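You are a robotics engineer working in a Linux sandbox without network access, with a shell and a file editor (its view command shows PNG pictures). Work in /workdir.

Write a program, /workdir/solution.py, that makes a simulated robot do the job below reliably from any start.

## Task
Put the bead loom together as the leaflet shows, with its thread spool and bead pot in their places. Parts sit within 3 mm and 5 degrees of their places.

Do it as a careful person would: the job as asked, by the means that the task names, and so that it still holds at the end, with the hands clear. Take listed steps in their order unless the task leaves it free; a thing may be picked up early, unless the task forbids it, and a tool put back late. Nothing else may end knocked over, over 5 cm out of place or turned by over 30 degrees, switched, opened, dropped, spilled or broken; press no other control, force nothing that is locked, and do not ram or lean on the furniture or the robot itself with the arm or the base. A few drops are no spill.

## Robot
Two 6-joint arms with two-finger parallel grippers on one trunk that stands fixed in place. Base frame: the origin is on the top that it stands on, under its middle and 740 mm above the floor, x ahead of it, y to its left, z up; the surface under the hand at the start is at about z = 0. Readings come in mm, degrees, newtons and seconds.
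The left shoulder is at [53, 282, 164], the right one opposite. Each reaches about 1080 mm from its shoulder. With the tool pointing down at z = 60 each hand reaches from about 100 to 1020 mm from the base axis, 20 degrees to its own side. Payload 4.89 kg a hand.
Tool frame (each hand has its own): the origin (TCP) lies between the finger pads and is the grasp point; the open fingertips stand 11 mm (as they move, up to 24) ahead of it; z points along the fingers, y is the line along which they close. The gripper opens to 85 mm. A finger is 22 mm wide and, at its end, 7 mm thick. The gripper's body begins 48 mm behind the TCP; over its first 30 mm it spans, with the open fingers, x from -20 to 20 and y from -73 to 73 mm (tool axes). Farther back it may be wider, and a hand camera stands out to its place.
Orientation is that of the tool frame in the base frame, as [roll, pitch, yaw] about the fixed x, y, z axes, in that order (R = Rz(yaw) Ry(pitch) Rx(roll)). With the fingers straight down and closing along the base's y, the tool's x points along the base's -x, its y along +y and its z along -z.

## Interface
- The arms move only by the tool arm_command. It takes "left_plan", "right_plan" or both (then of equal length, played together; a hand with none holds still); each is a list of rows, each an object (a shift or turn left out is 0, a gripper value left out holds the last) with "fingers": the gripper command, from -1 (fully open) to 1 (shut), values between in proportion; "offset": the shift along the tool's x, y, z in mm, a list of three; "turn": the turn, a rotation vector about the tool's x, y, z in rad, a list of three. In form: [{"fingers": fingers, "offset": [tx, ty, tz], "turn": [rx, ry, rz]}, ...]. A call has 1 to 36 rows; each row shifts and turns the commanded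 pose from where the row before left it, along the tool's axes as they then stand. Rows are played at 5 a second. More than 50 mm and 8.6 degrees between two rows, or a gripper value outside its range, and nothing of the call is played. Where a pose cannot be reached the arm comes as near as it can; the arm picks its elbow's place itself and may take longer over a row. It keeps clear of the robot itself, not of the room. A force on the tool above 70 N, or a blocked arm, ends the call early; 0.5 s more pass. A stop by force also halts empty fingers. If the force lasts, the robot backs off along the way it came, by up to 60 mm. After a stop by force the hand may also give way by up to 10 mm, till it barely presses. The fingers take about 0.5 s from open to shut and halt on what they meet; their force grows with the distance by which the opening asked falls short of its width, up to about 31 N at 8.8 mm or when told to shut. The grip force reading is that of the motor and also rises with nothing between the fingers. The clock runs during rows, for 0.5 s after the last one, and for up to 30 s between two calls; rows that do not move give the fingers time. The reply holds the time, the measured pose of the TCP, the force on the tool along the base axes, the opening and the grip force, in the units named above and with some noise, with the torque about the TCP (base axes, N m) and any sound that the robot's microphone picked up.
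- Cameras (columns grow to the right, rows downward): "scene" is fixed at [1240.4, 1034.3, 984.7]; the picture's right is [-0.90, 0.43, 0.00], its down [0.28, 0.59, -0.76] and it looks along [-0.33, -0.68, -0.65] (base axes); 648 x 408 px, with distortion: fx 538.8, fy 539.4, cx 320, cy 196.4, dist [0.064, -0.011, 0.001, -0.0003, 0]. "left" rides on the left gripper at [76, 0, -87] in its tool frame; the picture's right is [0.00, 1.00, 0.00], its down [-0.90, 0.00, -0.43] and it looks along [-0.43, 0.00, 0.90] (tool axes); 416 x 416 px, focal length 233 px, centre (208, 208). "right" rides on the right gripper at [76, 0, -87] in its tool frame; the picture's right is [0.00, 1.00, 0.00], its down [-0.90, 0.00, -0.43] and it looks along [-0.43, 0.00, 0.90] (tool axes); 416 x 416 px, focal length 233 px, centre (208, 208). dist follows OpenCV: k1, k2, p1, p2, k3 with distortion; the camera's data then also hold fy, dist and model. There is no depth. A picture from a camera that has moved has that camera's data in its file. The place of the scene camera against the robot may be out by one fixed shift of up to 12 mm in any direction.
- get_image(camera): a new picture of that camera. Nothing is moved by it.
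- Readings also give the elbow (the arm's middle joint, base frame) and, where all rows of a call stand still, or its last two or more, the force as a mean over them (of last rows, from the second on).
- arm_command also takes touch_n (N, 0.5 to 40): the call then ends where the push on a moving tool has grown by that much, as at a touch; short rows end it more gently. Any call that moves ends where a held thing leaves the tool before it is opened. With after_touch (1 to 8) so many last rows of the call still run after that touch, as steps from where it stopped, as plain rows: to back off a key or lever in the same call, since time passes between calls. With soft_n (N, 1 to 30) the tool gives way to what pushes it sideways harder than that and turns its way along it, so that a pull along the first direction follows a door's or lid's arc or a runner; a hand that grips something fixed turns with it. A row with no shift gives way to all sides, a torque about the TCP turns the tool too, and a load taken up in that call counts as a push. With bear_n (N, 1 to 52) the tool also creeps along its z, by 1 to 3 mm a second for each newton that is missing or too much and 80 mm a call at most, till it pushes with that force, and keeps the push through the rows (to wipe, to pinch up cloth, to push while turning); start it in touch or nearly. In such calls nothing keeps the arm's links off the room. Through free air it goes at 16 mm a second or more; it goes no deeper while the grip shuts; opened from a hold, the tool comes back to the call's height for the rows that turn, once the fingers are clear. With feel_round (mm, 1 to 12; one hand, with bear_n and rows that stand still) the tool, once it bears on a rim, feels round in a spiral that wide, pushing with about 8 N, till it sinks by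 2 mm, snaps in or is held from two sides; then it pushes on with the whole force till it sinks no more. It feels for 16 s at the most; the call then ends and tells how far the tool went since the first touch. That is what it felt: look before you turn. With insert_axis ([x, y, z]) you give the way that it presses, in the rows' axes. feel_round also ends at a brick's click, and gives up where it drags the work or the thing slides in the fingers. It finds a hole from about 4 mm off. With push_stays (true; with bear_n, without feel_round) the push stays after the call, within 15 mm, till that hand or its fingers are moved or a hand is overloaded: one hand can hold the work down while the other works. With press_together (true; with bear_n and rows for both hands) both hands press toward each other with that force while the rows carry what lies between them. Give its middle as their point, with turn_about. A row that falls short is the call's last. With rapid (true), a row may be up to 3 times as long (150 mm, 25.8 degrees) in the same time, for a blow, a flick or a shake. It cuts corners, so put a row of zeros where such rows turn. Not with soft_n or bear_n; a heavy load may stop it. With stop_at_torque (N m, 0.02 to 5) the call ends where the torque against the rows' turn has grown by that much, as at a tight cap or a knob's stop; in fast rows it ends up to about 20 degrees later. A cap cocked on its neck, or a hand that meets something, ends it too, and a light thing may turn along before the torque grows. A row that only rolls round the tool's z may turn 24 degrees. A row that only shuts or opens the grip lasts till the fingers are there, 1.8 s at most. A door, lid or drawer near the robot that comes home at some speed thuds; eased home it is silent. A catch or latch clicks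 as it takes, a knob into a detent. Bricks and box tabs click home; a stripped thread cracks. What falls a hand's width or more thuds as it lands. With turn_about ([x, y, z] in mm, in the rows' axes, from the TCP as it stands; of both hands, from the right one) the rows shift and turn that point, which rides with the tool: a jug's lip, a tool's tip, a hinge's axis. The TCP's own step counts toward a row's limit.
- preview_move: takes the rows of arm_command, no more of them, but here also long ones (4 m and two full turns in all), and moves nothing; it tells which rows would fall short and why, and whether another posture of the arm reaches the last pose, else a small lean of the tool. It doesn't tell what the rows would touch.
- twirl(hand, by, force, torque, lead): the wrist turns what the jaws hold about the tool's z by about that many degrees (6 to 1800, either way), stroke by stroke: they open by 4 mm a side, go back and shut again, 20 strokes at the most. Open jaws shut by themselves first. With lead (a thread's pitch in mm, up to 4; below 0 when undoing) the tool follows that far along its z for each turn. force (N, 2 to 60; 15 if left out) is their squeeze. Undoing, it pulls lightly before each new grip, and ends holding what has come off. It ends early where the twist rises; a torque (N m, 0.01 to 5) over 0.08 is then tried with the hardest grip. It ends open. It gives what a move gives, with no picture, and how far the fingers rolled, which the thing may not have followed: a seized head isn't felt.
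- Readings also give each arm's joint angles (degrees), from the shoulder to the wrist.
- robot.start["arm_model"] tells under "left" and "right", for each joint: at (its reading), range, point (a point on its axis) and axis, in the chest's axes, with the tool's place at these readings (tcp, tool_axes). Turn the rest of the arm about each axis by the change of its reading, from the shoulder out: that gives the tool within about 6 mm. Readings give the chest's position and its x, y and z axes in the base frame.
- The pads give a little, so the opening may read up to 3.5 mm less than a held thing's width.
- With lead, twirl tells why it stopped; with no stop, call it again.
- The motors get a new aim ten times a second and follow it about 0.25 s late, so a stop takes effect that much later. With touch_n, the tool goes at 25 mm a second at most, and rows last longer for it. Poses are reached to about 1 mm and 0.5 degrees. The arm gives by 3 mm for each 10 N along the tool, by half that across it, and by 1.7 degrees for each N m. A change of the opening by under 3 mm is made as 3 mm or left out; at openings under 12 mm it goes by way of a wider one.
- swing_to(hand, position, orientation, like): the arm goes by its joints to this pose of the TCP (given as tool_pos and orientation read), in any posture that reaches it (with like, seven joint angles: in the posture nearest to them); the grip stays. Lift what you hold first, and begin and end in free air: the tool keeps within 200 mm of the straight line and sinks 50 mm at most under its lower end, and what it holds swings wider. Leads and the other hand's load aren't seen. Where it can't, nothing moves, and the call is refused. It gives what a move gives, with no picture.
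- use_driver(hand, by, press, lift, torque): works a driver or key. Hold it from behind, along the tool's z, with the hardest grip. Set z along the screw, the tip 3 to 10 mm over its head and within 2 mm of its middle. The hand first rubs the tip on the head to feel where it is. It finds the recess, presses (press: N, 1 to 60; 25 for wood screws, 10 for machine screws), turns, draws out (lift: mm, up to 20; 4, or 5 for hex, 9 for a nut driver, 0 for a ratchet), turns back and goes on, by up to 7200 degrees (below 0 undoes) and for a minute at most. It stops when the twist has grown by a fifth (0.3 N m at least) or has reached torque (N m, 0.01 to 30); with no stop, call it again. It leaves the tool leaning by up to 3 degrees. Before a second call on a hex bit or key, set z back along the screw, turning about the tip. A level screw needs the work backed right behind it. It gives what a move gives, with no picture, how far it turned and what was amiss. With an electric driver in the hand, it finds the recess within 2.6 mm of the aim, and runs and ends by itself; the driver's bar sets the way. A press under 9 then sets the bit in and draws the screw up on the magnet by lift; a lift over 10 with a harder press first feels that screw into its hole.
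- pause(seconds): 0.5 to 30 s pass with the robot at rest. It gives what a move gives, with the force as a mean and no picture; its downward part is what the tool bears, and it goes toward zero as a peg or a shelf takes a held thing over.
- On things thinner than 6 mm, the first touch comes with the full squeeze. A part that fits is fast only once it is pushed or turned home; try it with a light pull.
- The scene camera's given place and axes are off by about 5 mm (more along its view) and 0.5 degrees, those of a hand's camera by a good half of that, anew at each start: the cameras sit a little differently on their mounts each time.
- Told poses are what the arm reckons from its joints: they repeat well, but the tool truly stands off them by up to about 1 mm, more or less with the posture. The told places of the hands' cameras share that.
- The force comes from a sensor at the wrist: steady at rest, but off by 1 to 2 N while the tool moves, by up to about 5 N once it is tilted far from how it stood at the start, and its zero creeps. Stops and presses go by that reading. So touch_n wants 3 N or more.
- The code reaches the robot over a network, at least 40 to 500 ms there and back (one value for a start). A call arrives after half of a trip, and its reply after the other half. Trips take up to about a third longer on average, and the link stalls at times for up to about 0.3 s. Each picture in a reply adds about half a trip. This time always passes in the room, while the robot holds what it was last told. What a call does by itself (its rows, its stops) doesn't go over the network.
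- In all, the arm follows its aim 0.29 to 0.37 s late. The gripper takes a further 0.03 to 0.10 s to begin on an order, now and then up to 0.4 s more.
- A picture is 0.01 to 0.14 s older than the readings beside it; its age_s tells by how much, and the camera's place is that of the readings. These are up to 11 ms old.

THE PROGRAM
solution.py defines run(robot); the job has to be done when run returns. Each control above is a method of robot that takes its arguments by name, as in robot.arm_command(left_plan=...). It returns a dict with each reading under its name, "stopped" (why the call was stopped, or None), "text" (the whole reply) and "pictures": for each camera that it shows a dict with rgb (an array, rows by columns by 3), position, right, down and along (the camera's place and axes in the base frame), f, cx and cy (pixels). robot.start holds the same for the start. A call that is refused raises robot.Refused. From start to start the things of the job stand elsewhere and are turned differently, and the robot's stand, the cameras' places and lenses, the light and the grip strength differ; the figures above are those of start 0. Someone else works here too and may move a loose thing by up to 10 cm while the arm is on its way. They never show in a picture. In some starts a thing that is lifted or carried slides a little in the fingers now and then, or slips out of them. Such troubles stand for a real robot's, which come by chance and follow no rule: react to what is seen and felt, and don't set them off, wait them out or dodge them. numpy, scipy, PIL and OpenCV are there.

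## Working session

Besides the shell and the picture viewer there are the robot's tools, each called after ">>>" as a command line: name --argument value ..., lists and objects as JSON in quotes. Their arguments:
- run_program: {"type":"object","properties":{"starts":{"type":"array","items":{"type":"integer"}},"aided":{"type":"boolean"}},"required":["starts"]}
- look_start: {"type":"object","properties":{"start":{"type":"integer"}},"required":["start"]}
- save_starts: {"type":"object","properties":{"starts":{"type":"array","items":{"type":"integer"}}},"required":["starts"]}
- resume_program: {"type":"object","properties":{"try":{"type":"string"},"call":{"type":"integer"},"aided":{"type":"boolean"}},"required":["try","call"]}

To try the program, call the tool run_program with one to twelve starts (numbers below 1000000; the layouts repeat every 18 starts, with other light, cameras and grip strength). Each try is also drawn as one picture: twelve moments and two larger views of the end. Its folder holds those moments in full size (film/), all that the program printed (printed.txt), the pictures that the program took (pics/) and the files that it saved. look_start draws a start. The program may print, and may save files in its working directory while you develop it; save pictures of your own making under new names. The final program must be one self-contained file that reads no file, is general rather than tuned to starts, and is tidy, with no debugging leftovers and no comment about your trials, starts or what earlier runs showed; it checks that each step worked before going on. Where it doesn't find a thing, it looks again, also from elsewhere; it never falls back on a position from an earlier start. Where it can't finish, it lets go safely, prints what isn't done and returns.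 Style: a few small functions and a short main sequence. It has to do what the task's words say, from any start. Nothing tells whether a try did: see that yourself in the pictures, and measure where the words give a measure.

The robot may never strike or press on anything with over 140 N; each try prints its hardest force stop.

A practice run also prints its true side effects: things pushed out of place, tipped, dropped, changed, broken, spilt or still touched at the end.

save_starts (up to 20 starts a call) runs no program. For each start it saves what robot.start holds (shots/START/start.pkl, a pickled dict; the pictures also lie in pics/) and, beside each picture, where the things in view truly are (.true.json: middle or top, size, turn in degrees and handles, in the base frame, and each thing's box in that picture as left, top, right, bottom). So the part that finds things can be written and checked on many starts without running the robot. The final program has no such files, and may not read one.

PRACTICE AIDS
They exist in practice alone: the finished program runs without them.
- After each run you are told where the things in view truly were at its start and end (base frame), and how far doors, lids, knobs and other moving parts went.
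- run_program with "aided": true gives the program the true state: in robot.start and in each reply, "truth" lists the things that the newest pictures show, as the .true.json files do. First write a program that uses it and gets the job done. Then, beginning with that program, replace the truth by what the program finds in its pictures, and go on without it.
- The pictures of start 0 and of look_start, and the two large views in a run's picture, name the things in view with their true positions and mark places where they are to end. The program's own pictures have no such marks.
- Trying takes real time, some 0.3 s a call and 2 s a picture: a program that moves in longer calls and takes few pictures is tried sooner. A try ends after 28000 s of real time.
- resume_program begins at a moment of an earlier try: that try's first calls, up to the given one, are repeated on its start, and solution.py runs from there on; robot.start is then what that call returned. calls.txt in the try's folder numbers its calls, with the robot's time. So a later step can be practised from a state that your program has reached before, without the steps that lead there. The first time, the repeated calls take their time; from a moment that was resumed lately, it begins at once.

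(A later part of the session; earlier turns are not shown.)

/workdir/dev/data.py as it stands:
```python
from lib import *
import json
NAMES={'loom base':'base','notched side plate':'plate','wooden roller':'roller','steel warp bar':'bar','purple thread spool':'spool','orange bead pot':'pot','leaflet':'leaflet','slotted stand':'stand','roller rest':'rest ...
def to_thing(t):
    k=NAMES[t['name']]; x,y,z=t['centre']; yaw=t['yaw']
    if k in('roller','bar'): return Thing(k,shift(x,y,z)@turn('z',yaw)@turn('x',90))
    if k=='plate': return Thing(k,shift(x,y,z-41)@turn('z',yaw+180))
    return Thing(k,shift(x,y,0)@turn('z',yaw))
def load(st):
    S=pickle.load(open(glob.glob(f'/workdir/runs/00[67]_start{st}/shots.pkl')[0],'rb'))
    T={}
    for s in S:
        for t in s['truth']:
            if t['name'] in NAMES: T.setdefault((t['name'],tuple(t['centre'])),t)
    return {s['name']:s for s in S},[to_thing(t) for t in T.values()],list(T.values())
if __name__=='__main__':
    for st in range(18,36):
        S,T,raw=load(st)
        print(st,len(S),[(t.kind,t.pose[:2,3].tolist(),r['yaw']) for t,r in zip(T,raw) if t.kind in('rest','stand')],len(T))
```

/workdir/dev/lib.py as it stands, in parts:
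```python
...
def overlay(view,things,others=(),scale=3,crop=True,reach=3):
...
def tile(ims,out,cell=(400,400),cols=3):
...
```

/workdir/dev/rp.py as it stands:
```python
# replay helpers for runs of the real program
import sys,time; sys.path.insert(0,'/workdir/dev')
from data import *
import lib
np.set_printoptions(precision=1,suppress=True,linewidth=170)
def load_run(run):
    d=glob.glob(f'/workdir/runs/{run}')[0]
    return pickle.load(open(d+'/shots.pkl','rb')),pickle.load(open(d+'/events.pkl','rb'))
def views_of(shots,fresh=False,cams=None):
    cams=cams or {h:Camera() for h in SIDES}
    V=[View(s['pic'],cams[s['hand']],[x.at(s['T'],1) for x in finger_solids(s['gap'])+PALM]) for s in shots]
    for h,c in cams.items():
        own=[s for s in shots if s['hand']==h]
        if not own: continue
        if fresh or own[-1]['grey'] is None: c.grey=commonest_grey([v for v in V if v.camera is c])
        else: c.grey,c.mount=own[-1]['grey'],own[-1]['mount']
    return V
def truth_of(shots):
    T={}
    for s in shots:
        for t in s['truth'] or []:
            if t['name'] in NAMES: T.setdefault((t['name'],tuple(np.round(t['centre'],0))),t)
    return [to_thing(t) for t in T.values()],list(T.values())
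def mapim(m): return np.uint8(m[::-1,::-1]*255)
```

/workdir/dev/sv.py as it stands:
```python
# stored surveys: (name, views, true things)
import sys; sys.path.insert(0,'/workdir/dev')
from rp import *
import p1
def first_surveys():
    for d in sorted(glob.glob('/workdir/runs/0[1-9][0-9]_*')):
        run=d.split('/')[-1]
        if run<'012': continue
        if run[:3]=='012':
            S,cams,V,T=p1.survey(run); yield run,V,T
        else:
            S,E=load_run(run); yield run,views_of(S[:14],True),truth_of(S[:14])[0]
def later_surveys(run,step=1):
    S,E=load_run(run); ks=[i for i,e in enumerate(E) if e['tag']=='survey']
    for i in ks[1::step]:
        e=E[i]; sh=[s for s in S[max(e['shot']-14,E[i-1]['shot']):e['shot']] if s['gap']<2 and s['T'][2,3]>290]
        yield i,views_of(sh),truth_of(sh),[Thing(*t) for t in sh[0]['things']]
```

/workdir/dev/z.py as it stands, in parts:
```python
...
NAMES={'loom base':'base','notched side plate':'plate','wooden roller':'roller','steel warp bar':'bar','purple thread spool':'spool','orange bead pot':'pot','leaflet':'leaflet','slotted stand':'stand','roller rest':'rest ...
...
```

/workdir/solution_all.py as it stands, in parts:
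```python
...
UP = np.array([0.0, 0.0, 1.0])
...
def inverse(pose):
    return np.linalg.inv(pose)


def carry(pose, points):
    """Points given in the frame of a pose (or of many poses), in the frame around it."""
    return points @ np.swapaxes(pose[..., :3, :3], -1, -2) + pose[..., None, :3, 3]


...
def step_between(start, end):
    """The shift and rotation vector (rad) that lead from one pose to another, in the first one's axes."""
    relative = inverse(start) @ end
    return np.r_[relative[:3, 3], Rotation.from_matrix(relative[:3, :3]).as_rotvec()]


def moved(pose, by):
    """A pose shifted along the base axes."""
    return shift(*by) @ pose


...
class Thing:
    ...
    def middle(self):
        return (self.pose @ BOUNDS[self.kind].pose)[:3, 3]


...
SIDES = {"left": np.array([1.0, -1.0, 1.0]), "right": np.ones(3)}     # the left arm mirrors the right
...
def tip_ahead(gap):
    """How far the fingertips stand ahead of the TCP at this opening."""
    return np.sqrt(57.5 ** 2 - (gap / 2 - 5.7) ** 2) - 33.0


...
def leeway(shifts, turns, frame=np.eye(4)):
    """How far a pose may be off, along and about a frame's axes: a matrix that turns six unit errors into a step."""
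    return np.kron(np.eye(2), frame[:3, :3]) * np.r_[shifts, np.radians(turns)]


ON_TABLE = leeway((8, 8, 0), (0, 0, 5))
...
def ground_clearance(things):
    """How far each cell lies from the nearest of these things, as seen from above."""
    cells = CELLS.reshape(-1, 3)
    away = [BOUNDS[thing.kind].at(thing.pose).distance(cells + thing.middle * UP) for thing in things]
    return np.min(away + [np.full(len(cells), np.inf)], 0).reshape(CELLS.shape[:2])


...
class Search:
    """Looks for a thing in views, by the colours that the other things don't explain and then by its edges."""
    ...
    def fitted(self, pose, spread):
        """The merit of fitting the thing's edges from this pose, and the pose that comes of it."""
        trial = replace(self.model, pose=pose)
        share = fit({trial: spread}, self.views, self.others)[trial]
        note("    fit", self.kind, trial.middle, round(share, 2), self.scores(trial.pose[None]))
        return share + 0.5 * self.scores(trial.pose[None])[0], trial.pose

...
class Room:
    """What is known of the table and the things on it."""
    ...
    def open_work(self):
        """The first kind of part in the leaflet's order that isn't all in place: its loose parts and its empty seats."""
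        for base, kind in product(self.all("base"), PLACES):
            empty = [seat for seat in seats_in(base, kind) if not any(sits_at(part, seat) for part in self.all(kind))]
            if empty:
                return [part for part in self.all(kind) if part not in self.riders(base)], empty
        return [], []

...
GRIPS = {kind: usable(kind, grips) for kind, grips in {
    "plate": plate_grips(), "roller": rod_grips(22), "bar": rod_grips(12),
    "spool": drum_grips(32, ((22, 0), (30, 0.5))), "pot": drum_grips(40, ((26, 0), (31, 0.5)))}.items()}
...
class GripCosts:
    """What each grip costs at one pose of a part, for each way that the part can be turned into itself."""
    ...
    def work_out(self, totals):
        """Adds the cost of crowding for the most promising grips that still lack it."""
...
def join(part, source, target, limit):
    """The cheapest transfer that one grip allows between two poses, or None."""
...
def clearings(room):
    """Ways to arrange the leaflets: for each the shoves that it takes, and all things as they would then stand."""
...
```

View /workdir/v/a.png

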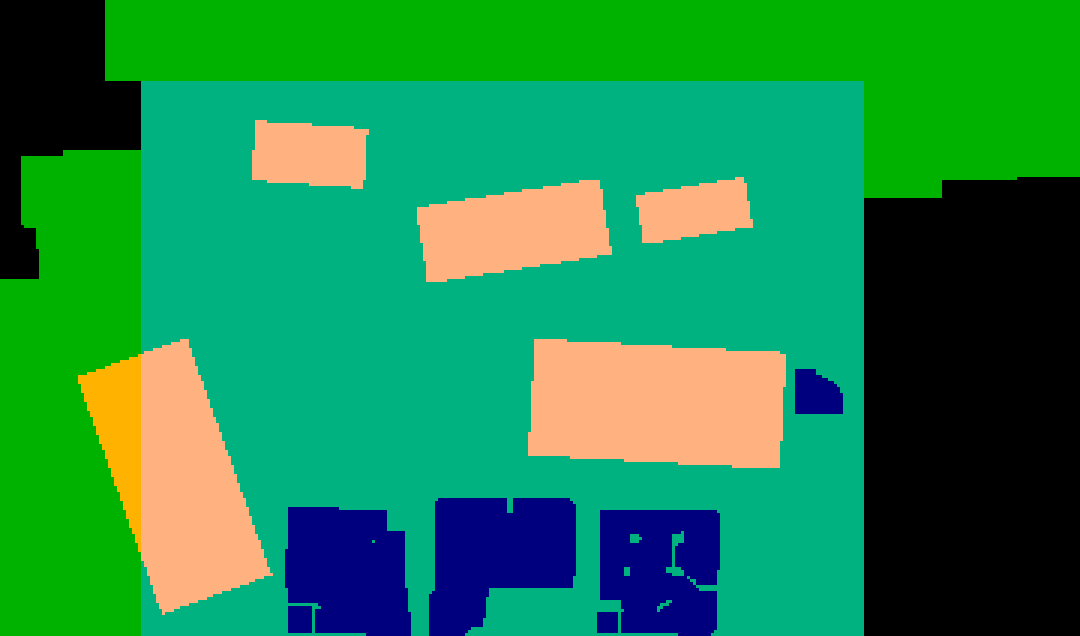

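```bash
cd /workdir && sed -n '/PLAN plate/,/AUDIT survey/p' runs/020_start78/log.txt | grep -v "    fit base" | sed -n 1,95p | cut -c1-170 | sed 's/stopped in row.*/STOP/'
```

```text
 266 ==== PLAN plate ('right', np.float64(0.3), array([ 810.9, -447.6,    5. ]), array([ 853.5, -195.3,    8. ]), array([-0., -0., -1.]), array([ 0.,  0., -1.])) []
 273 right 91.9 2 {} [ 819.8 -300.   309.3] 26.0 [-0.8, 0.2, 0.2] 
 275 right 95.4 13 {} [ 796.4 -448.5  129. ] 26.0 [-0.6, 0.1, 0.3] 
 275 shot 14
 276     fit stand [ 806.1 -378.6    7.5] 0.82 [0.2]
 276   locate stand 0.92 [ 806.1 -378.6    0.     0.     0.    94.5]
 276     fit plate [ 812.5 -447.4   45.6] 0.9 [0.3]
 276   locate plate 1.14 [ 812.5 -447.4    4.6    0.     0.  -175.6]
 276 AUDIT before grip plate:0.6,-0.4,-0.0/0.5
 276 right 97.3 2 {} [ 796.7 -448.5  118.2] 26.0 [-0.7, 0.4, 0.2] 
 277 right 100.6 12 {'touch_n': 4} [ 797.3 -449.    73.7] 26.0 [-0.6, -0.2, 0.5] 
 278 right 102.1 2 {} [ 797.2 -448.9   72.8] 12.0 [-0.8, 0.0, 1.1] 
 280 right 105.1 10 {} [ 796.8 -448.9  109.3] 12.0 [-0.5, -1.0, -0.3] 
 282 right 107.3 6 {} [ 765.5 -441.6  194. ] 12.0 [-0.7, -0.3, 0.0] 
 287 right 115.3 49 {} [ 834.9 -250.   172.6] 12.0 [-1.2, -0.5, 0.2] 
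 290 right 118.9 49 {} [ 840.8 -182.7  161.9] 12.0 [-1.0, -0.2, -0.1] 
 291 right 120.8 5 {} [ 856.  -180.7  112.1] 12.0 [-0.9, -0.2, 0.1] 
 292 right 122.0 2 {'touch_n': 4} [ 856.  -180.8  113.3] 12.0 [-1.3, 0.2, -0.1] 
 293 shot 15
 293     fit plate [ 853.3 -195.5   85.7] 0.75 [0.2]
 293   locate base 0.91 [834.3 -76.3   0.    0.    0.   78.5]
 293 AUDIT aiming plate:0.3,-1.5,5.7/-0.4t3!! base:0.3,0.7,0.0/-0.5
 294 right 125.1 8 {'touch_n': 4} [ 856.3 -179.6   93.1] 12.0 [-0.4, 0.0, 0.7] 
 295 shot 16
 295     fit plate [ 853.4 -194.7   65.8] 0.75 [0.1]
 295   locate base 0.85 [834.  -75.8   0.    0.    0.   78.7]
 295 AUDIT aiming plate:0.4,-1.7,5.8/-0.4t2!! base:0.0,1.2,0.0/-0.3
 296 right 127.8 5 {} [ 856.2 -178.5   92.7] 12.0 [-0.7, 0.4, 0.7] 
 297 right 129.4 16 {'touch_n': 4} [ 856.2 -178.7   92.7] 12.0 [-0.7, 0.0, 1.2] STOP
 297 first touch 16.1
 311 right 146.9 2 {'bear_n': 3, 'feel_round': 4, 'insert_axis': [0.003490651415223732, 0.001745317732760649, 0.9999923845803574]} [ 851.7 -173.2   92.7] 12.0 [-4.5, -2.5
 311 height 16.3
 312 shot 17
 312     fit plate [ 848.6 -188.    49. ] 0.61 [0.2]
 312     fit plate [ 848.7 -188.1   61. ] 0.78 [0.2]
 312     fit plate [ 848.8 -188.1   65.3] 0.69 [0.2]
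 312   is_down 0.71 [np.float64(0.8632441725792012), np.float64(0.7837363912804576)]
 313 right 148.8 2 {} [ 853.1 -172.3   95.4] 12.0 [-1.1, -0.3, 0.3] 
 315 right 151.0 7 {'touch_n': 4} [ 855.4 -178.6  112.5] 12.0 [-0.6, 0.2, -0.7] 
 315 shot 18
 315     fit plate [ 853.  -193.3   84.9] 0.6 [0.2]
 316   locate base 1.0 [831.3 -76.    0.    0.    0.   77.2]
 316 AUDIT aiming plate:-0.0,-1.3,5.9/0.0t4!! base:0.3,1.0,0.0/0.2
 317 right 153.9 7 {'touch_n': 4} [ 851.  -179.6   93.4] 12.0 [-0.5, -0.2, 0.4] 
 317 shot 19
 318     fit plate [ 847.8 -194.7   66.1] 0.75 [0.2]
 318   locate base 0.86 [831.2 -75.5   0.    0.    0.   77.3]
 318 AUDIT aiming plate:-0.2,-1.7,6.1/0.2t3!! base:0.2,1.5,0.0/0.3
 319 right 156.8 6 {} [ 850.2 -179.6   94.2] 12.0 [0.7, -0.6, 0.9] 
 321 right 158.5 16 {'touch_n': 4} [ 850.4 -179.7   92.1] 12.0 [-0.8, -0.3, 1.5] STOP
 321 first touch 15.5
 335 right 176.0 2 {'bear_n': 4, 'feel_round': 6, 'insert_axis': [0.003490651415223732, -1.22514845490862e-16, 0.9999939076577903]} [ 847.  -181.8   91.2] 12.0 [1.7, -2.4
 335 height 14.7
 336 shot 20
 336     fit plate [ 844.2 -196.5   49. ] 0.57 [0.2]
 336     fit plate [ 844.2 -196.6   61. ] 0.77 [0.2]
 336     fit plate [ 844.2 -196.5   63.7] 0.75 [0.2]
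 336   is_down 0.69 [np.float64(0.8484134922942231), np.float64(0.847638330594235)]
 337 right 178.4 5 {} [ 846.4 -180.1   93.2] 12.0 [0.8, -0.4, 0.1] 
 339 right 180.8 7 {'touch_n': 4} [ 849.9 -180.   112.6] 12.0 [-0.6, -0.4, -0.1] 
 339 shot 21
 339     fit plate [ 846.9 -194.5   85. ] 0.71 [0.2]
 339   locate base 0.94 [829.5 -75.7   0.    0.    0.   76.3]
 339 AUDIT aiming plate:-0.1,-2.5,5.0/-0.7t7!! base:0.5,1.3,0.0/0.3
 341 right 183.7 7 {'touch_n': 4} [ 846.9 -180.1   93.2] 12.0 [-2.0, -0.8, 0.2] 
 341 shot 22
 341     fit plate [ 843.8 -194.7   65.7] 0.71 [0.2]
 342   locate base 0.85 [829.6 -75.5   0.    0.    0.   76.3]
 342 AUDIT aiming plate:-0.2,-2.7,5.7/0.4t6!! base:0.6,1.5,0.0/0.3
 343 right 185.7 2 {} [ 847.  -180.1   93.3] 12.0 [-1.9, -0.5, 0.2] 
 344 right 187.5 16 {'touch_n': 4} [ 847.3 -179.1   91.5] 12.0 [-1.0, -0.8, 1.4] STOP
 344 first touch 15.0
 357 right 205.0 2 {'bear_n': 5, 'feel_round': 8, 'insert_axis': [0.0017453283658983097, 0.005235955856592884, 0.9999847691815928]} [ 844.6 -183.3   89.9] 12.0 [2.6, -2.1
 357 height 13.4
 358 shot 23
 358     fit plate [ 842.2 -198.2   49. ] 0.79 [0.2]
 358     fit plate [ 842.  -198.2   61. ] 0.74 [0.2]
 358     fit plate [ 842.  -198.2   62.4] 0.75 [0.2]
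 358   is_down 0.9 [np.float64(0.8490904467029537), np.float64(0.8608480571018484)]
 360 right 207.4 2 {} [ 844.6 -183.3   89.8] 26.5 [-0.6, -0.6, 0.8] 
 361 right 210.1 9 {} [ 843.  -182.   142.7] 26.5 [-1.3, -0.2, 0.0] 
 361 shot 24
 361   locate base 0.98 [829.6 -76.2   0.    0.    0.   76.3]
 361     fit plate [ 843.1 -198.5   52.8] 0.68 [0.2]
 361     fit plate [ 843.1 -198.5   52.8] 0.68 [0.2]
 361     fit plate [ 846.4 -203.2   49.7] 0.2 [0.3]
 361     fit plate [ 845.1 -190.8   54. ] 0.81 [0.3]
 361     fit plate [ 844.1 -194.    50.3] 0.58 [0.2]
 361     fit plate [ 844.1 -194.2   62.5] 0.62 [0.3]
 361   locate plate 0.8 [ 844.1 -194.     9.3    0.     0.    76.4]
 361 AUDIT released plate:0.9,3.0,-6.0/-0.7t13!!
 362 shot 25
 362 right 212.7 2 {} [ 843.1 -182.   142.6] 0.0 [-1.3, -0.3, -0.2] 
 364 right 216.5 15 {} [ 456.9 -218.1  448.8] 0.0 [-0.1, 0.1, 0.5] 
 365 shot 26
```

```bash
cd /workdir && export OMP_NUM_THREADS=1; cat > /tmp/a.py <<'E'
import sys; sys.path.insert(0,'/workdir/dev')
from rp import *
S,E=load_run('020_start78')
for i in (15,16,23,24):
    print([t for t in S[i]['truth'] if t['name']=='notched side plate' and abs(t['centre'][1]+195)<20])
ims=[]
for i in (15,16,17,23):
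    ims.append(cv2.resize(S[i]['pic']['rgb'][110:360,120:300],None,fx=2,fy=2,interpolation=cv2.INTER_CUBIC))
cv2.imwrite('/workdir/v/a.png',np.hstack(ims)[...,::-1])
for g in GRIPS['plate']:
    if abs(g.tool[2,2]+1)<1e-6: print(g.tool[:3,3],g.tool[:3,0],g.width,g.opening,g.cost)
E
python3 /tmp/a.py; grep -h "AUDIT aiming" runs/01[1-9]*/log.txt runs/020*/log.txt | awk '{print $4}' | awk -F'[:,/]' '$4>2.5||$4<-2.5' | tr '\n' ' '
```

```text
[{'name': 'notched side plate', 'centre': [853.0, -194.0, 80.0], 'size': [60.0, 12.0, 82.0], 'yaw': -101.0, 'tilt': 3, 'foot_top_z': [37.0, 123.0]}]
[{'name': 'notched side plate', 'centre': [853.0, -193.0, 60.0], 'size': [60.0, 12.0, 82.0], 'yaw': -101.0, 'tilt': 2, 'foot_top_z': [18.0, 102.0]}]
[{'name': 'notched side plate', 'centre': [842.0, -195.0, 57.0], 'size': [60.0, 12.0, 82.0], 'yaw': -103.0, 'tilt': 9, 'foot_top_z': [12.0, 102.0]}]
[{'name': 'notched side plate', 'centre': [843.0, -198.0, 55.0], 'size': [60.0, 12.0, 82.0], 'yaw': -103.0, 'tilt': 13, 'foot_top_z': [8.0, 101.0]}]
[ 8.   0.  61.5] [-1.  0. -0.] 12 26 0
[ 8.   0.  61.5] [-1.  0. -0.] 12 20 0.7
[-0.   0.  55.5] [-1.  0. -0.] 12 26 0.2
[-0.   0.  55.5] [-1.  0. -0.] 12 20 0.8999999999999999
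[15.   0.  68.5] [-1.  0. -0.] 12 26 0.3
[15.   0.  68.5] [-1.  0. -0.] 12 20 1.0
[-0.   0.  47.5] [-1.  0. -0.] 12 26 0.5
[-0.   0.  47.5] [-1.  0. -0.] 12 20 1.2
[16.   0.  76.5] [-1.  0. -0.] 12 26 1
[16.   0.  76.5] [-1.  0. -0.] 12 20 1.7
[-14.    0.   49.5] [-1.  0. -0.] 12 26 1
[-14.    0.   49.5] [-1.  0. -0.] 12 20 1.7
[-0.   0.  54.1] [-0.  1. -0.] 60 74 2.5
[-0.   0.  54.1] [-0.  1. -0.] 60 74 3.5
[ 8.  -0.  61.5] [ 1. -0. -0.] 12 26 0
[ 8.  -0.  61.5] [ 1. -0. -0.] 12 20 0.7
[ 0.  -0.  55.5] [ 1. -0. -0.] 12 26 0.2
[ 0.  -0.  55.5] [ 1. -0. -0.] 12 20 0.8999999999999999
[15.  -0.  68.5] [ 1. -0. -0.] 12 26 0.3
[15.  -0.  68.5] [ 1. -0. -0.] 12 20 1.0
[ 0.  -0.  47.5] [ 1. -0. -0.] 12 26 0.5
[ 0.  -0.  47.5] [ 1. -0. -0.] 12 20 1.2
[16.  -0.  76.5] [ 1. -0. -0.] 12 26 1
[16.  -0.  76.5] [ 1. -0. -0.] 12 20 1.7
[-14.   -0.   49.5] [ 1. -0. -0.] 12 26 1
[-14.   -0.   49.5] [ 1. -0. -0.] 12 20 1.7
[ 0.  -0.  54.1] [ 0. -1. -0.] 60 74 2.5
[ 0.  -0.  54.1] [ 0. -1. -0.] 60 74 3.5
pot:-1.0,0.8,-25.9/0.0!! pot:-0.3,1.0,-25.4/0.0!! pot:2.2,-4.2,-6.3/0.0t11!! pot:2.2,-3.0,-5.7/0.0t11!! plate:-2.6,-1.0,-3.5/-0.2 pot:-0.9,0.6,3.7/0.0 pot:-0.3,-2.6,6.3/0.0!! pot:-0.2,-2.9,6.7/0.0t3!! pot:-0.1,-2.8,11.0/0.0t2!! pot:0.3,-2.7,11.8/0.0t2!! pot:1.3,-3.5,10.0/0.0t2!! pot:5.3,-4.9,-4.0/0.0t6!! plate:-1.1,-0.1,2.8/-0.1t2 plate:-0.7,0.3,-2.7/-0.0 plate:-0.6,0.5,-3.2/0.2 plate:-0.6,0.6,3.6/0.3 plate:-0.3,-0.1,-14.0/-0.2t12!! pot:1.8,0.2,-18.9/0.0!! roller:1.3,0.5,-6.2/-0.2!! plate:-0.6,2.6,5.4/-0.4!! plate:-1.0,2.7,4.7/-0.4!! pot:0.5,0.8,12.0/0.0!! pot:1.2,1.0,12.2/0.0!! plate:0.3,-1.5,5.7/-0.4t3!! plate:0.4,-1.7,5.8/-0.4t2!! plate:-0.0,-1.3,5.9/0.0t4!! plate:-0.2,-1.7,6.1/0.2t3!! plate:-0.1,-2.5,5.0/-0.7t7!! plate:-0.2,-2.7,5.7/0.4t6!! plate:0.5,-0.4,7.9/-0.3t4!! plate:0.2,-0.6,7.4/-0.4t3!!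 pot:-0.3,-0.8,4.1/0.0 pot:0.2,-1.0,3.8/0.0 
```

View /workdir/v/a.png

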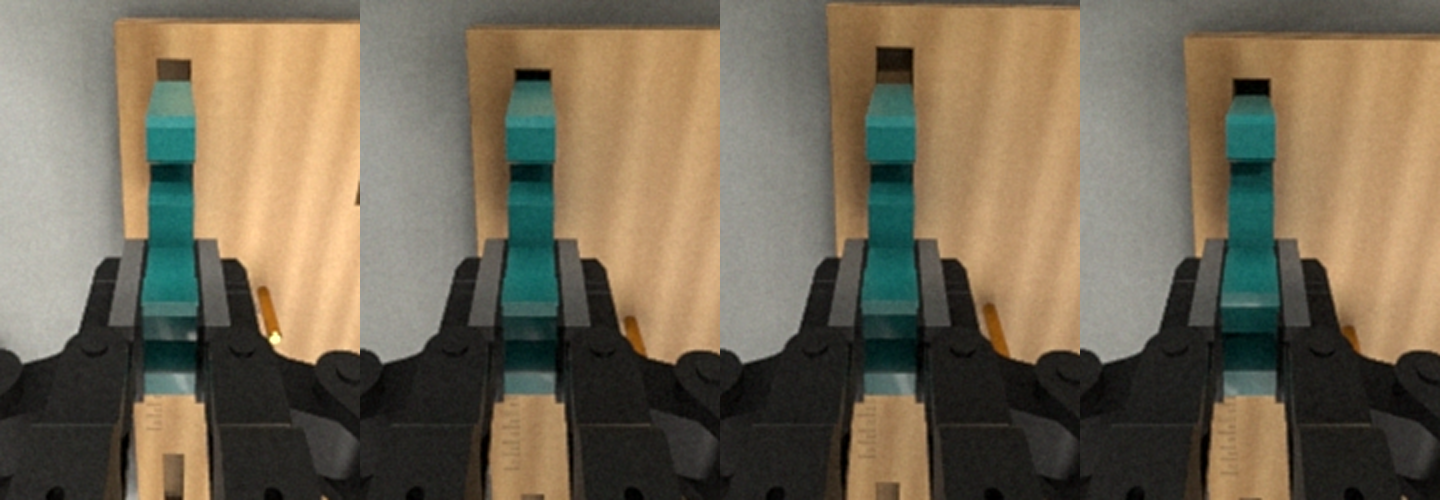

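```bash
cd /workdir && export OMP_NUM_THREADS=1; cat > dev/h1.py <<'E'
# in-hand pivot estimates for held plates
import sys; sys.path.insert(0,'/workdir/dev')
from rp import *
lib.note=lambda *a:None
kind=sys.argv[1]
def about(tool,part,gap,shifts,turns):
    sp=leeway(shifts,turns,tool); lever=part.middle-carry(tool,np.array([[0,0,tip_ahead(gap)-9]]))[0]
    sp[:3,3:]=np.cross(sp[3:,3:].T,lever).T; return sp
for run in sys.argv[2:]:
  for d in sorted(glob.glob('/workdir/runs/'+run)):
    name=d.split('/')[-1]
    S,E=load_run(name); V=views_of(S); out=[]
    for e in E:
        if e['tag']!='aiming': continue
        i=e['shot']-1; s=S[i]
        if not s['held'] or s['held'][0]!=kind or 'things' not in s: continue
        things=[Thing(k,p) for k,p in s['things']]; part=things[e['which'][0]]; others=[t for t in things if t is not part]
        t=min([t for t in s['truth'] if NAMES.get(t['name'])==kind],key=lambda t:np.linalg.norm(t['centre']-part.middle),default=None)
        if t is None: continue
        slid=part.middle[2]-t['centre'][2]; res=[]
        for dz in (0,slid) if abs(slid)>2 else (0,):
            p=Thing(kind,moved(part.pose,-dz*UP))
            m,pose=Search(p,[V[i]],others).fitted(p.pose,about(s['T'],p,s['gap'],(0,1.2,0),(0.4,3,0.4)))
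            q=Thing(kind,pose); err=s['T'][:3,:3].T@(q.middle-t['centre']); th=np.degrees(step_between(s['T'],pose@inverse(p.pose)@s['T'])[4])
            res.append('%.1f(x%.1f m%.2f)'%(th,(q.middle-t['centre'])@pose[:3,0],m))
        out.append(('[s%.0f t%d '%(slid,t['tilt']) if abs(slid)>2 or t['tilt']>1 else '')+' '.join(res)+(']' if abs(slid)>2 or t['tilt']>1 else ''))
    print(name,' '.join(out),flush=True)
E
python3 dev/h1.py plate '020*' '019*' '014*' 2>&1 | cut -c1-900
```

```text
020_start76 -0.9(x-0.5 m0.89) 0.0(x-1.3 m0.89) -0.9(x-0.6 m0.95) -0.6(x-0.5 m0.97) 1.5(x1.1 m0.90) 4.2(x0.5 m0.78) 0.8(x-0.8 m0.93) 1.2(x-0.7 m0.94)
020_start77 -1.4(x-0.8 m0.92) -0.5(x-0.5 m0.88) -1.6(x0.8 m0.93) -1.6(x0.4 m1.00) 0.6(x0.6 m0.86) -0.2(x-0.3 m0.83) -0.2(x-1.9 m0.87) 0.1(x-2.0 m0.77)
020_start78 [s6 t3 -1.5(x-0.9 m0.84) -3.8(x-0.3 m0.86)] [s6 t2 -0.6(x-1.4 m0.75) -1.9(x-1.0 m0.88)] [s6 t4 -2.4(x-0.6 m0.76) 0.7(x-1.5 m0.75)] [s6 t3 -1.4(x-1.3 m0.78) -1.3(x-1.3 m0.93)] [s5 t7 0.4(x-2.5 m0.80) 0.1(x-2.4 m0.78)] [s6 t6 -2.3(x-2.0 m0.70) -0.5(x-2.5 m0.92)] -0.6(x-0.3 m0.99) 0.6(x-1.0 m0.97) [s8 t4 -2.1(x0.4 m0.79) 0.6(x-0.5 m0.83)] [s7 t3 -0.7(x-0.3 m0.80) 0.8(x-0.8 m0.90)] 1.2(x-0.1 m1.04) 3.0(x0.8 m1.00) -0.6(x-0.5 m1.01) -0.2(x-0.5 m1.01)
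020_start79 -0.6(x0.2 m0.95) 4.1(x-1.0 m0.91) 1.4(x0.2 m0.73) 1.5(x0.3 m0.68) -0.2(x0.1 m0.94) 0.6(x0.0 m0.91) -0.8(x-0.0 m0.98) 0.0(x0.9 m0.91)
020_start91 -0.4(x0.7 m0.90) 0.2(x1.1 m0.97) 4.4(x-0.0 m0.92) 3.7(x0.1 m0.88) -1.3(x-0.3 m0.83) -0.7(x-0.8 m0.77) 0.0(x-0.4 m0.67) 1.6(x-0.6 m0.78)
020_start93 -1.1(x-1.4 m0.86) 0.1(x-0.9 m0.84) -0.1(x-0.8 m0.95) 2.3(x-0.9 m0.94) 1.4(x-0.6 m0.86) 0.0(x-0.4 m0.89) 0.2(x-0.7 m0.97) 1.1(x-1.0 m0.87)
019_start72 -0.8(x-1.2 m0.86) 1.9(x-1.9 m0.95) 1.3(x-0.8 m0.92) 2.0(x-0.2 m0.90) 0.2(x-0.3 m0.96) -0.0(x-0.6 m0.96) -0.4(x0.8 m0.89) -0.0(x0.9 m0.87)
019_start73 -1.2(x-1.2 m0.94) -0.1(x-1.0 m0.95) -0.6(x-0.7 m0.94) -0.2(x-1.1 m0.94) 3.0(x-0.1 m0.92) [s-0 t2 -2.6(x2.0 m0.95)] 0.5(x0.8 m0.85) 0.5(x0.7 m0.81)
019_start74 -0.6(x-0.5 m0.89) 0.9(x-0.7 m0.90) 3.4(x-1.7 m0.92) 3.7(x-2.8 m0.88) 0.7(x1.3 m0.93) 0.1(x1.7 m0.90) -0.2(x-1.9 m0.82) -0.3(x-1.8 m0.83)
019_start75 0.5(x-1.6 m0.87) 3.3(x-2.4 m0.92) 1.0(x-1.7 m0.91) 0.2(x-1.6 m0.89) 0.4(x-0.2 m0.80) -1.9(x-0.4 m0.87) [s5 t1 0.4(x-2.7 m0.70) 2.4(x-3.1 m0.82)] [s5 t0 -2.9(x-2.2 m0.73) 0.5(x-2.8 m0.91)]
014_start66 [s3 t2 -2.2(x0.3 m0.83) 3.6(x-1.2 m0.87)] [s2 t1 -0.7(x0.4 m0.87) 2.5(x-0.4 m0.87)] -0.8(x0.4 m0.89) 1.6(x0.1 m0.93) 2.2(x-0.4 m0.89) 1.7(x-0.5 m0.90) [s1 t3 0.8(x0.3 m0.95)] [s1 t3 0.8(x0.7 m0.94)] [s3 t0 2.5(x0.4 m0.92) -1.0(x-0.1 m0.93)] -0.2(x-0.5 m0.91) [s1 t12 -3.6(x-0.3 m0.59)] [s-14 t11 -1.5(x-0.1 m0.62) -2.9(x-0.3 m0.53)] [s1 t12 -0.4(x0.2 m0.64)] [s1 t12 0.3(x-0.1 m0.66)] [s-1 t24 -1.5(x0.1 m0.61)] [s-0 t24 -1.9(x0.1 m0.62)] -0.7(x0.2 m0.95) 2.5(x-0.4 m0.90)
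```

```bash
cd /workdir && export OMP_NUM_THREADS=1; grep -E "PLAN (roller|bar)|shoved" runs/020_start78/log.txt | sed 's/np.float64//;s/array//g' | cut -c1-220; cat > /tmp/a.py <<'E'
import sys; sys.path.insert(0,'/workdir/dev')
from rp import *
S,E=load_run('020_start78')
sv=[e for e in E if e['tag']=='survey']
room=Room(); room.top=sv[-1]['top']; room.ground=sv[-1]['ground']
rel=[e for e in E if e['tag']=='released']
room.things=[Thing(k,p) for k,p in rel[-2]['things']]
parts,seats=room.open_work()
print(parts[0].pose[:3,3],seats[0][:3,3])
ims=[]
for shoves,things in clearings(room):
    others=[t for t in things if t is not parts[0]]
    print([(s.side,s.way[-1][:2,3]) for s in shoves])
    for side in SIDES:
        o=[]
        for pose in (parts[0].pose,seats[0]):
            g=GripCosts(side,'bar',pose,others,[]); own=np.array([x.cost for x in g.grips])[:,None]
            pre=(g.costs+own).min()
            while np.isfinite((g.costs+own).min()) and not g.known.flat[(g.costs+own).argmin()]: g.work_out(g.costs+own)
            o+=[round(pre,1),round((g.costs+own).min(),1)]
        print('  ',side,o)
    ims.append(np.dstack([mapim(room.top*0.5),mapim(room.ground*0.7),mapim(ground_clearance(things)<0)]))
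lib.tile(ims,'/workdir/v/a.png',(540,320),2)
E
python3 /tmp/a.py
```

```text
 629 AUDIT shoved leaflet:-0.9,0.7,0.0/0.0
 696 ==== PLAN roller ('left', (7.6), ([1001.9,   50.7,   11.5]), ([ 799.3, -199.6,   56. ]), ([ 0.4, -0.1, -0.9]), ([ 0.4,  0. , -0.9])) []
 724 ==== PLAN roller ('right', (7.2), ([980.1, -69.3,  11.5]), ([856.6,  46.3,  56. ]), ([ 0.3,  0.1, -0.9]), ([ 0.1,  0.3, -1. ])) [('right', ([ 408.9, -569.9]))]
 737 AUDIT shoved leaflet:-0.2,-0.5,0.0/0.5
 740 ==== PLAN roller ('right', (7.2), ([980.1, -69.3,  11.5]), ([856.6,  46.3,  56. ]), ([ 0.3,  0.1, -0.9]), ([ 0.1,  0.3, -1. ])) []
 762 ==== PLAN bar ('left', (4.1), ([752.8, 262.1,   6. ]), ([850.4,  15. ,  82.5]), ([-0.1,  0.2, -1. ]), ([ 0.2, -0. , -1. ])) []
 794 ==== PLAN bar None []
 810 AUDIT shoved leaflet:1.5,0.1,0.0/-0.5
 824 AUDIT shoved leaflet:1.8,0.9,0.0/-0.3
 860 ==== PLAN bar ('left', (6.9), ([887.1, 333.2,   6. ]), ([ 806.1, -170.1,   82.5]), ([ 0.2, -0. , -1. ]), ([ 0.1, -0.2, -1. ])) []
[886.6 333.9   6. ] [ 806.6 -169.7   82.5]
[]
   left [np.float64(2.0), np.float64(inf), np.float64(1.4), np.float64(1.4)]
   right [np.float64(inf), np.float64(inf), np.float64(0.8), np.float64(0.8)]
[('right', array([578.9, 200.1]))]
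   left [np.float64(2.0), np.float64(inf), np.float64(1.4), np.float64(4.7)]
   right [np.float64(inf), np.float64(inf), np.float64(0.8), np.float64(0.8)]
```

View /workdir/v/a.png

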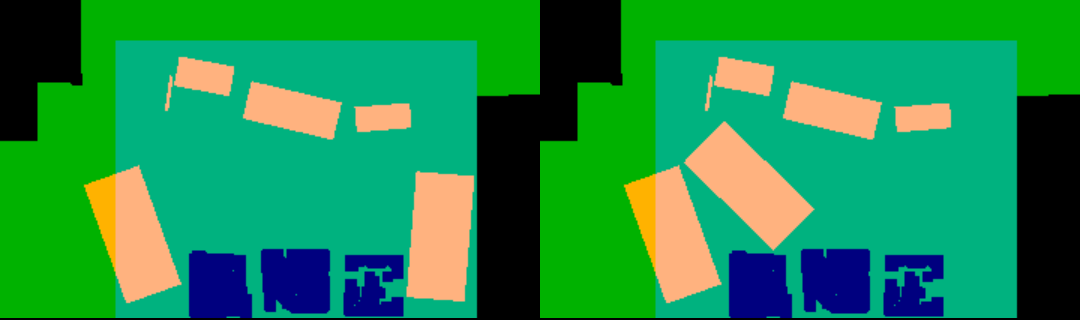

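```bash
cd /workdir && export OMP_NUM_THREADS=1; sed -n '/^ 609 ==== PLAN/,/^ 735/p' runs/020_start93/log.txt | grep -E "bar|shot|SETB" | grep -v "fit bar.* -0\.[0-9]\]" | sed 's/np.float64//;s/array//g' | cut -c1-110 | awk '/shot/{printf "%s ",$3;next}{print}' | head -70; cat dev/r2.py;  cat > /tmp/a.py <<'E'
import sys; sys.path.insert(0,'/workdir/dev')
from rp import *
S,E=load_run('020_start93')
last=None
for i,s in enumerate(S):
    b=sorted([(t['centre'],t['yaw']) for t in s['truth'] or [] if t['name']=='steel warp bar' and t['centre'][2]<60])
    if b and b!=last and i>50: print(i,b); last=b
E
python3 /tmp/a.py
```

```text
 609 ==== PLAN bar ('left', (5.1), ([910.1, 202.7,  12. ]), ([ 844.1, -144. ,   82.5]), ([ 0. , -0.2, -1. ]), 
54  612     fit bar [909.5 204.3   9.9] 0.36 [0.3]
 612     fit bar [909.4 204.2  12. ] 0.34 [0.2]
 612     fit bar [909.5 204.3   9.9] 0.36 [0.3]
 612     fit bar [909.4 204.2  12. ] 0.34 [0.2]
 612     fit bar [910.9 204.4  10.2] 0.37 [0.3]
 612     fit bar [910.9 204.4  12. ] 0.38 [0.3]
 612     fit bar [911.7 204.2  14.2] 0.3 [0.2]
 612     fit bar [911.8 204.4  12. ] 0.33 [0.2]
 612     fit bar [911.6 196.   11.1] 0.13 [0.]
 612     fit bar [911.5 198.4  12. ] 0.16 [0.1]
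 612     fit bar [910.2 214.5  12.3] 0.18 [0.2]
 612     fit bar [910.2 214.6  14.8] 0.19 [0.2]
 612   locate bar 0.51 [ 910.9  204.4   12.    89.9    0.  -175.7]
 612 SETBACK the bar is not where it should be
55 56 57 58 59 60 61 62 63 64 65 66 67  642     fit bar [840.6  45.9  81.5] 0.75 [0.3]
 642   locate bar 1.01 [840.6  45.9  81.5  90.3   0.   90.9]
 642     fit bar [909.9 203.6   9.7] 0.56 [0.3]
 642     fit bar [909.3 203.3  12. ] 0.57 [0.3]
 642     fit bar [909.9 203.6   9.7] 0.56 [0.3]
 642     fit bar [909.3 203.3  12. ] 0.57 [0.3]
 642     fit bar [909.9 203.4  10.1] 0.58 [0.3]
 642     fit bar [909.2 203.2  12. ] 0.58 [0.3]
 643     fit bar [910.7 195.2  10.5] 0.43 [0.2]
 643     fit bar [910.1 195.5  12. ] 0.42 [0.2]
 643     fit bar [908.9 208.7  12.3] 0.36 [0.3]
 643     fit bar [909.3 203.3  12. ] 0.57 [0.3]
 643   locate bar 0.72 [ 909.3  203.3   12.    90.2   -0.  -174. ]
 643     fit bar [840.8  45.7  80.8] 0.75 [0.2]
 643     fit bar [835.7  45.8  79.9] 0.59 [0.2]
 643     fit bar [839.   47.6  85.9] 0.55 [0.2]
 644     fit bar [844.4  46.1  79.6] 0.68 [0.2]
 644     fit bar [839.6  47.6  85.6] 0.63 [0.2]
 647     fit bar [911.5 203.8   6. ] 0.61 [0.3]
 647     fit bar [911.5 203.2  12. ] 0.55 [0.3]
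 647     fit bar [953.2 281.9   6. ] 0.18 [0.2]
 647     fit bar [955.4 282.8  12. ] 0.23 [0.2]
 647     fit bar [788.   -7.9   6. ] 0.0 [0.2]
 648     fit bar [788.   -7.9  12. ] 0.0 [0.2]
 648     fit bar [940.3 209.7   6. ] 0.11 [0.2]
 648     fit bar [938.3 210.7  12. ] 0.1 [0.1]
 648     fit bar [799.7  -8.3   6. ] 0.0 [0.2]
 648     fit bar [799.7  -8.3  12. ] 0.0 [0.2]
 648     fit bar [912.7 194.5  12. ] 0.34 [0.1]
 649     fit bar [910.5 210.6  12. ] 0.36 [0.3]
 651     fit bar [910.2 203.5   9.4] 0.58 [0.3]
 651     fit bar [909.3 203.3  11.9] 0.57 [0.3]
 651     fit bar [950.8 273.8  11.5] 0.13 [0.2]
 651     fit bar [951.1 276.5  15.1] 0.14 [0.2]
 651     fit bar [922.5 221.1   8.6] 0.16 [0.2]
 651     fit bar [921.2 223.7  12. ] 0.2 [0.2]
 651     fit bar [787.7 -18.3   8.4] 0.0 [0.2]
 651     fit bar [787.4 -19.4  14.4] 0.17 [0.2]
 651     fit bar [787.7 -11.6  10.9] 0.14 [0.2]
 652     fit bar [786.8 -11.4  16.9] 0.15 [0.2]
 652     fit bar [910.9 195.2   9.8] 0.42 [0.2]
 652     fit bar [910.  196.3  12. ] 0.4 [0.2]
 652     fit bar [908.7 208.8  13.6] 0.36 [0.3]
 652     fit bar [909.3 203.3  12. ] 0.56 [0.3]
 652   find bar 0.83 [839.6  47.6  85.6  91.5  -0.   90.1]
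 652 AUDIT survey base:0.3,0.6,0.0/0.1 leaflet:0.0,0.5,0.0/-0.3 leaflet:0.3,1.0,0.0/0.5 rest:0.4,1.7,0.0/0.3 s
68 69 70 71 72 73 74 75 76 77 78 79 80 81 82 83 84 85  715     fit bar [840.1  45.5  81.4] 0.63 [0.2]
 716     fit bar [840.1  45.5  81.4] 0.63 [0.2]
 716     fit bar [840.1  47.   82.8] 0.67 [0.2]
 716     fit bar [835.8  48.5  84.5] 0.54 [0.1]
 716     fit bar [836.5  47.8  90.5] 0.37 [0.]
 716     fit bar [845.1  48.9  83.6] 0.5 [0.1]
 717     fit bar [841.   48.5  89.6] 0.43 [0.1]
 717   locate bar 0.37 [841.   48.5  89.6  94.6   0.   90.1]
 717     fit bar [840.1  45.5  81.4] 0.63 [0.2]
import sys; sys.path.insert(0,'/workdir/dev')
from sv import *
def nt(*a):
    print(*[np.r_[x[:3,3],x[:3,2]*100] if isinstance(x,np.ndarray) and x.shape==(4,4) else x for x in a])
want=dict(x.split(':') for x in sys.argv[1:]); ims=[]
for run,V,T in first_surveys():
    if run[-2:] not in want: continue
    kind=want[run[-2:]]; lib.note=lambda *a:None
    top,ground,th=pickle.load(open(f'/tmp/room{run}.pkl','rb')); th=[Thing(*t) for t in th]
    fit({t:ON_TABLE for t in th if t.kind in('base','rest','leaflet')},V,th,calibrate=True)
    tr=max([t for t in T if t.kind==kind],key=lambda t:min([np.linalg.norm(t.middle-x.middle) for x in th if x.kind==kind])+t.middle[2])
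    O=[t for t in th if not(t.kind==kind and np.linalg.norm(t.middle-tr.middle)<30)]
    lib.note=nt; nt(run,'truth',tr.pose)
    se=Search(tr,V,O); nt('at truth',*se.judged(tr.pose,propped_up(kind)))
    m,p=find(Thing(kind,np.eye(4)),V,O,top)
    for v in sorted(V,key=lambda v:np.linalg.norm(v.eye-tr.middle))[:4]:
        ims.append(overlay(v,[Thing(kind,p if m>.6 else tr.pose)],O,scale=5))
tile(ims,'/workdir/v/a.png',(380,300),4)
51 [([911.0, 202.0, 12.0], -176.0)]
```

```bash
cd /workdir && export OMP_NUM_THREADS=1; cat > /tmp/a.py <<'E'
import sys; sys.path.insert(0,'/workdir/dev')
from rp import *
lib.note=lambda *a:None
S,E=load_run('020_start93'); V=views_of(S)
th=[Thing(k,p) for k,p in S[54]['things']]
bar=[t for t in th if t.kind=='bar' and t.pose[2,3]<30][0]; O=[t for t in th if t is not bar]
bar.pose=Search(bar,[V[54]],O).fitted(bar.pose,ON_TABLE)[1]
ims=[overlay(V[54],[bar],O,scale=5)]
bar.pose=Search(bar,V[55:68],O).fitted(bar.pose,ON_TABLE)[1]
for v in sorted(V[56:68],key=lambda v:np.linalg.norm(v.eye-bar.middle))[:3]: ims.append(overlay(v,[bar],O,scale=9))
tile(ims,'/workdir/v/a.png',(700,500),2)
E
python3 /tmp/a.py
```

```text
(no output)
```

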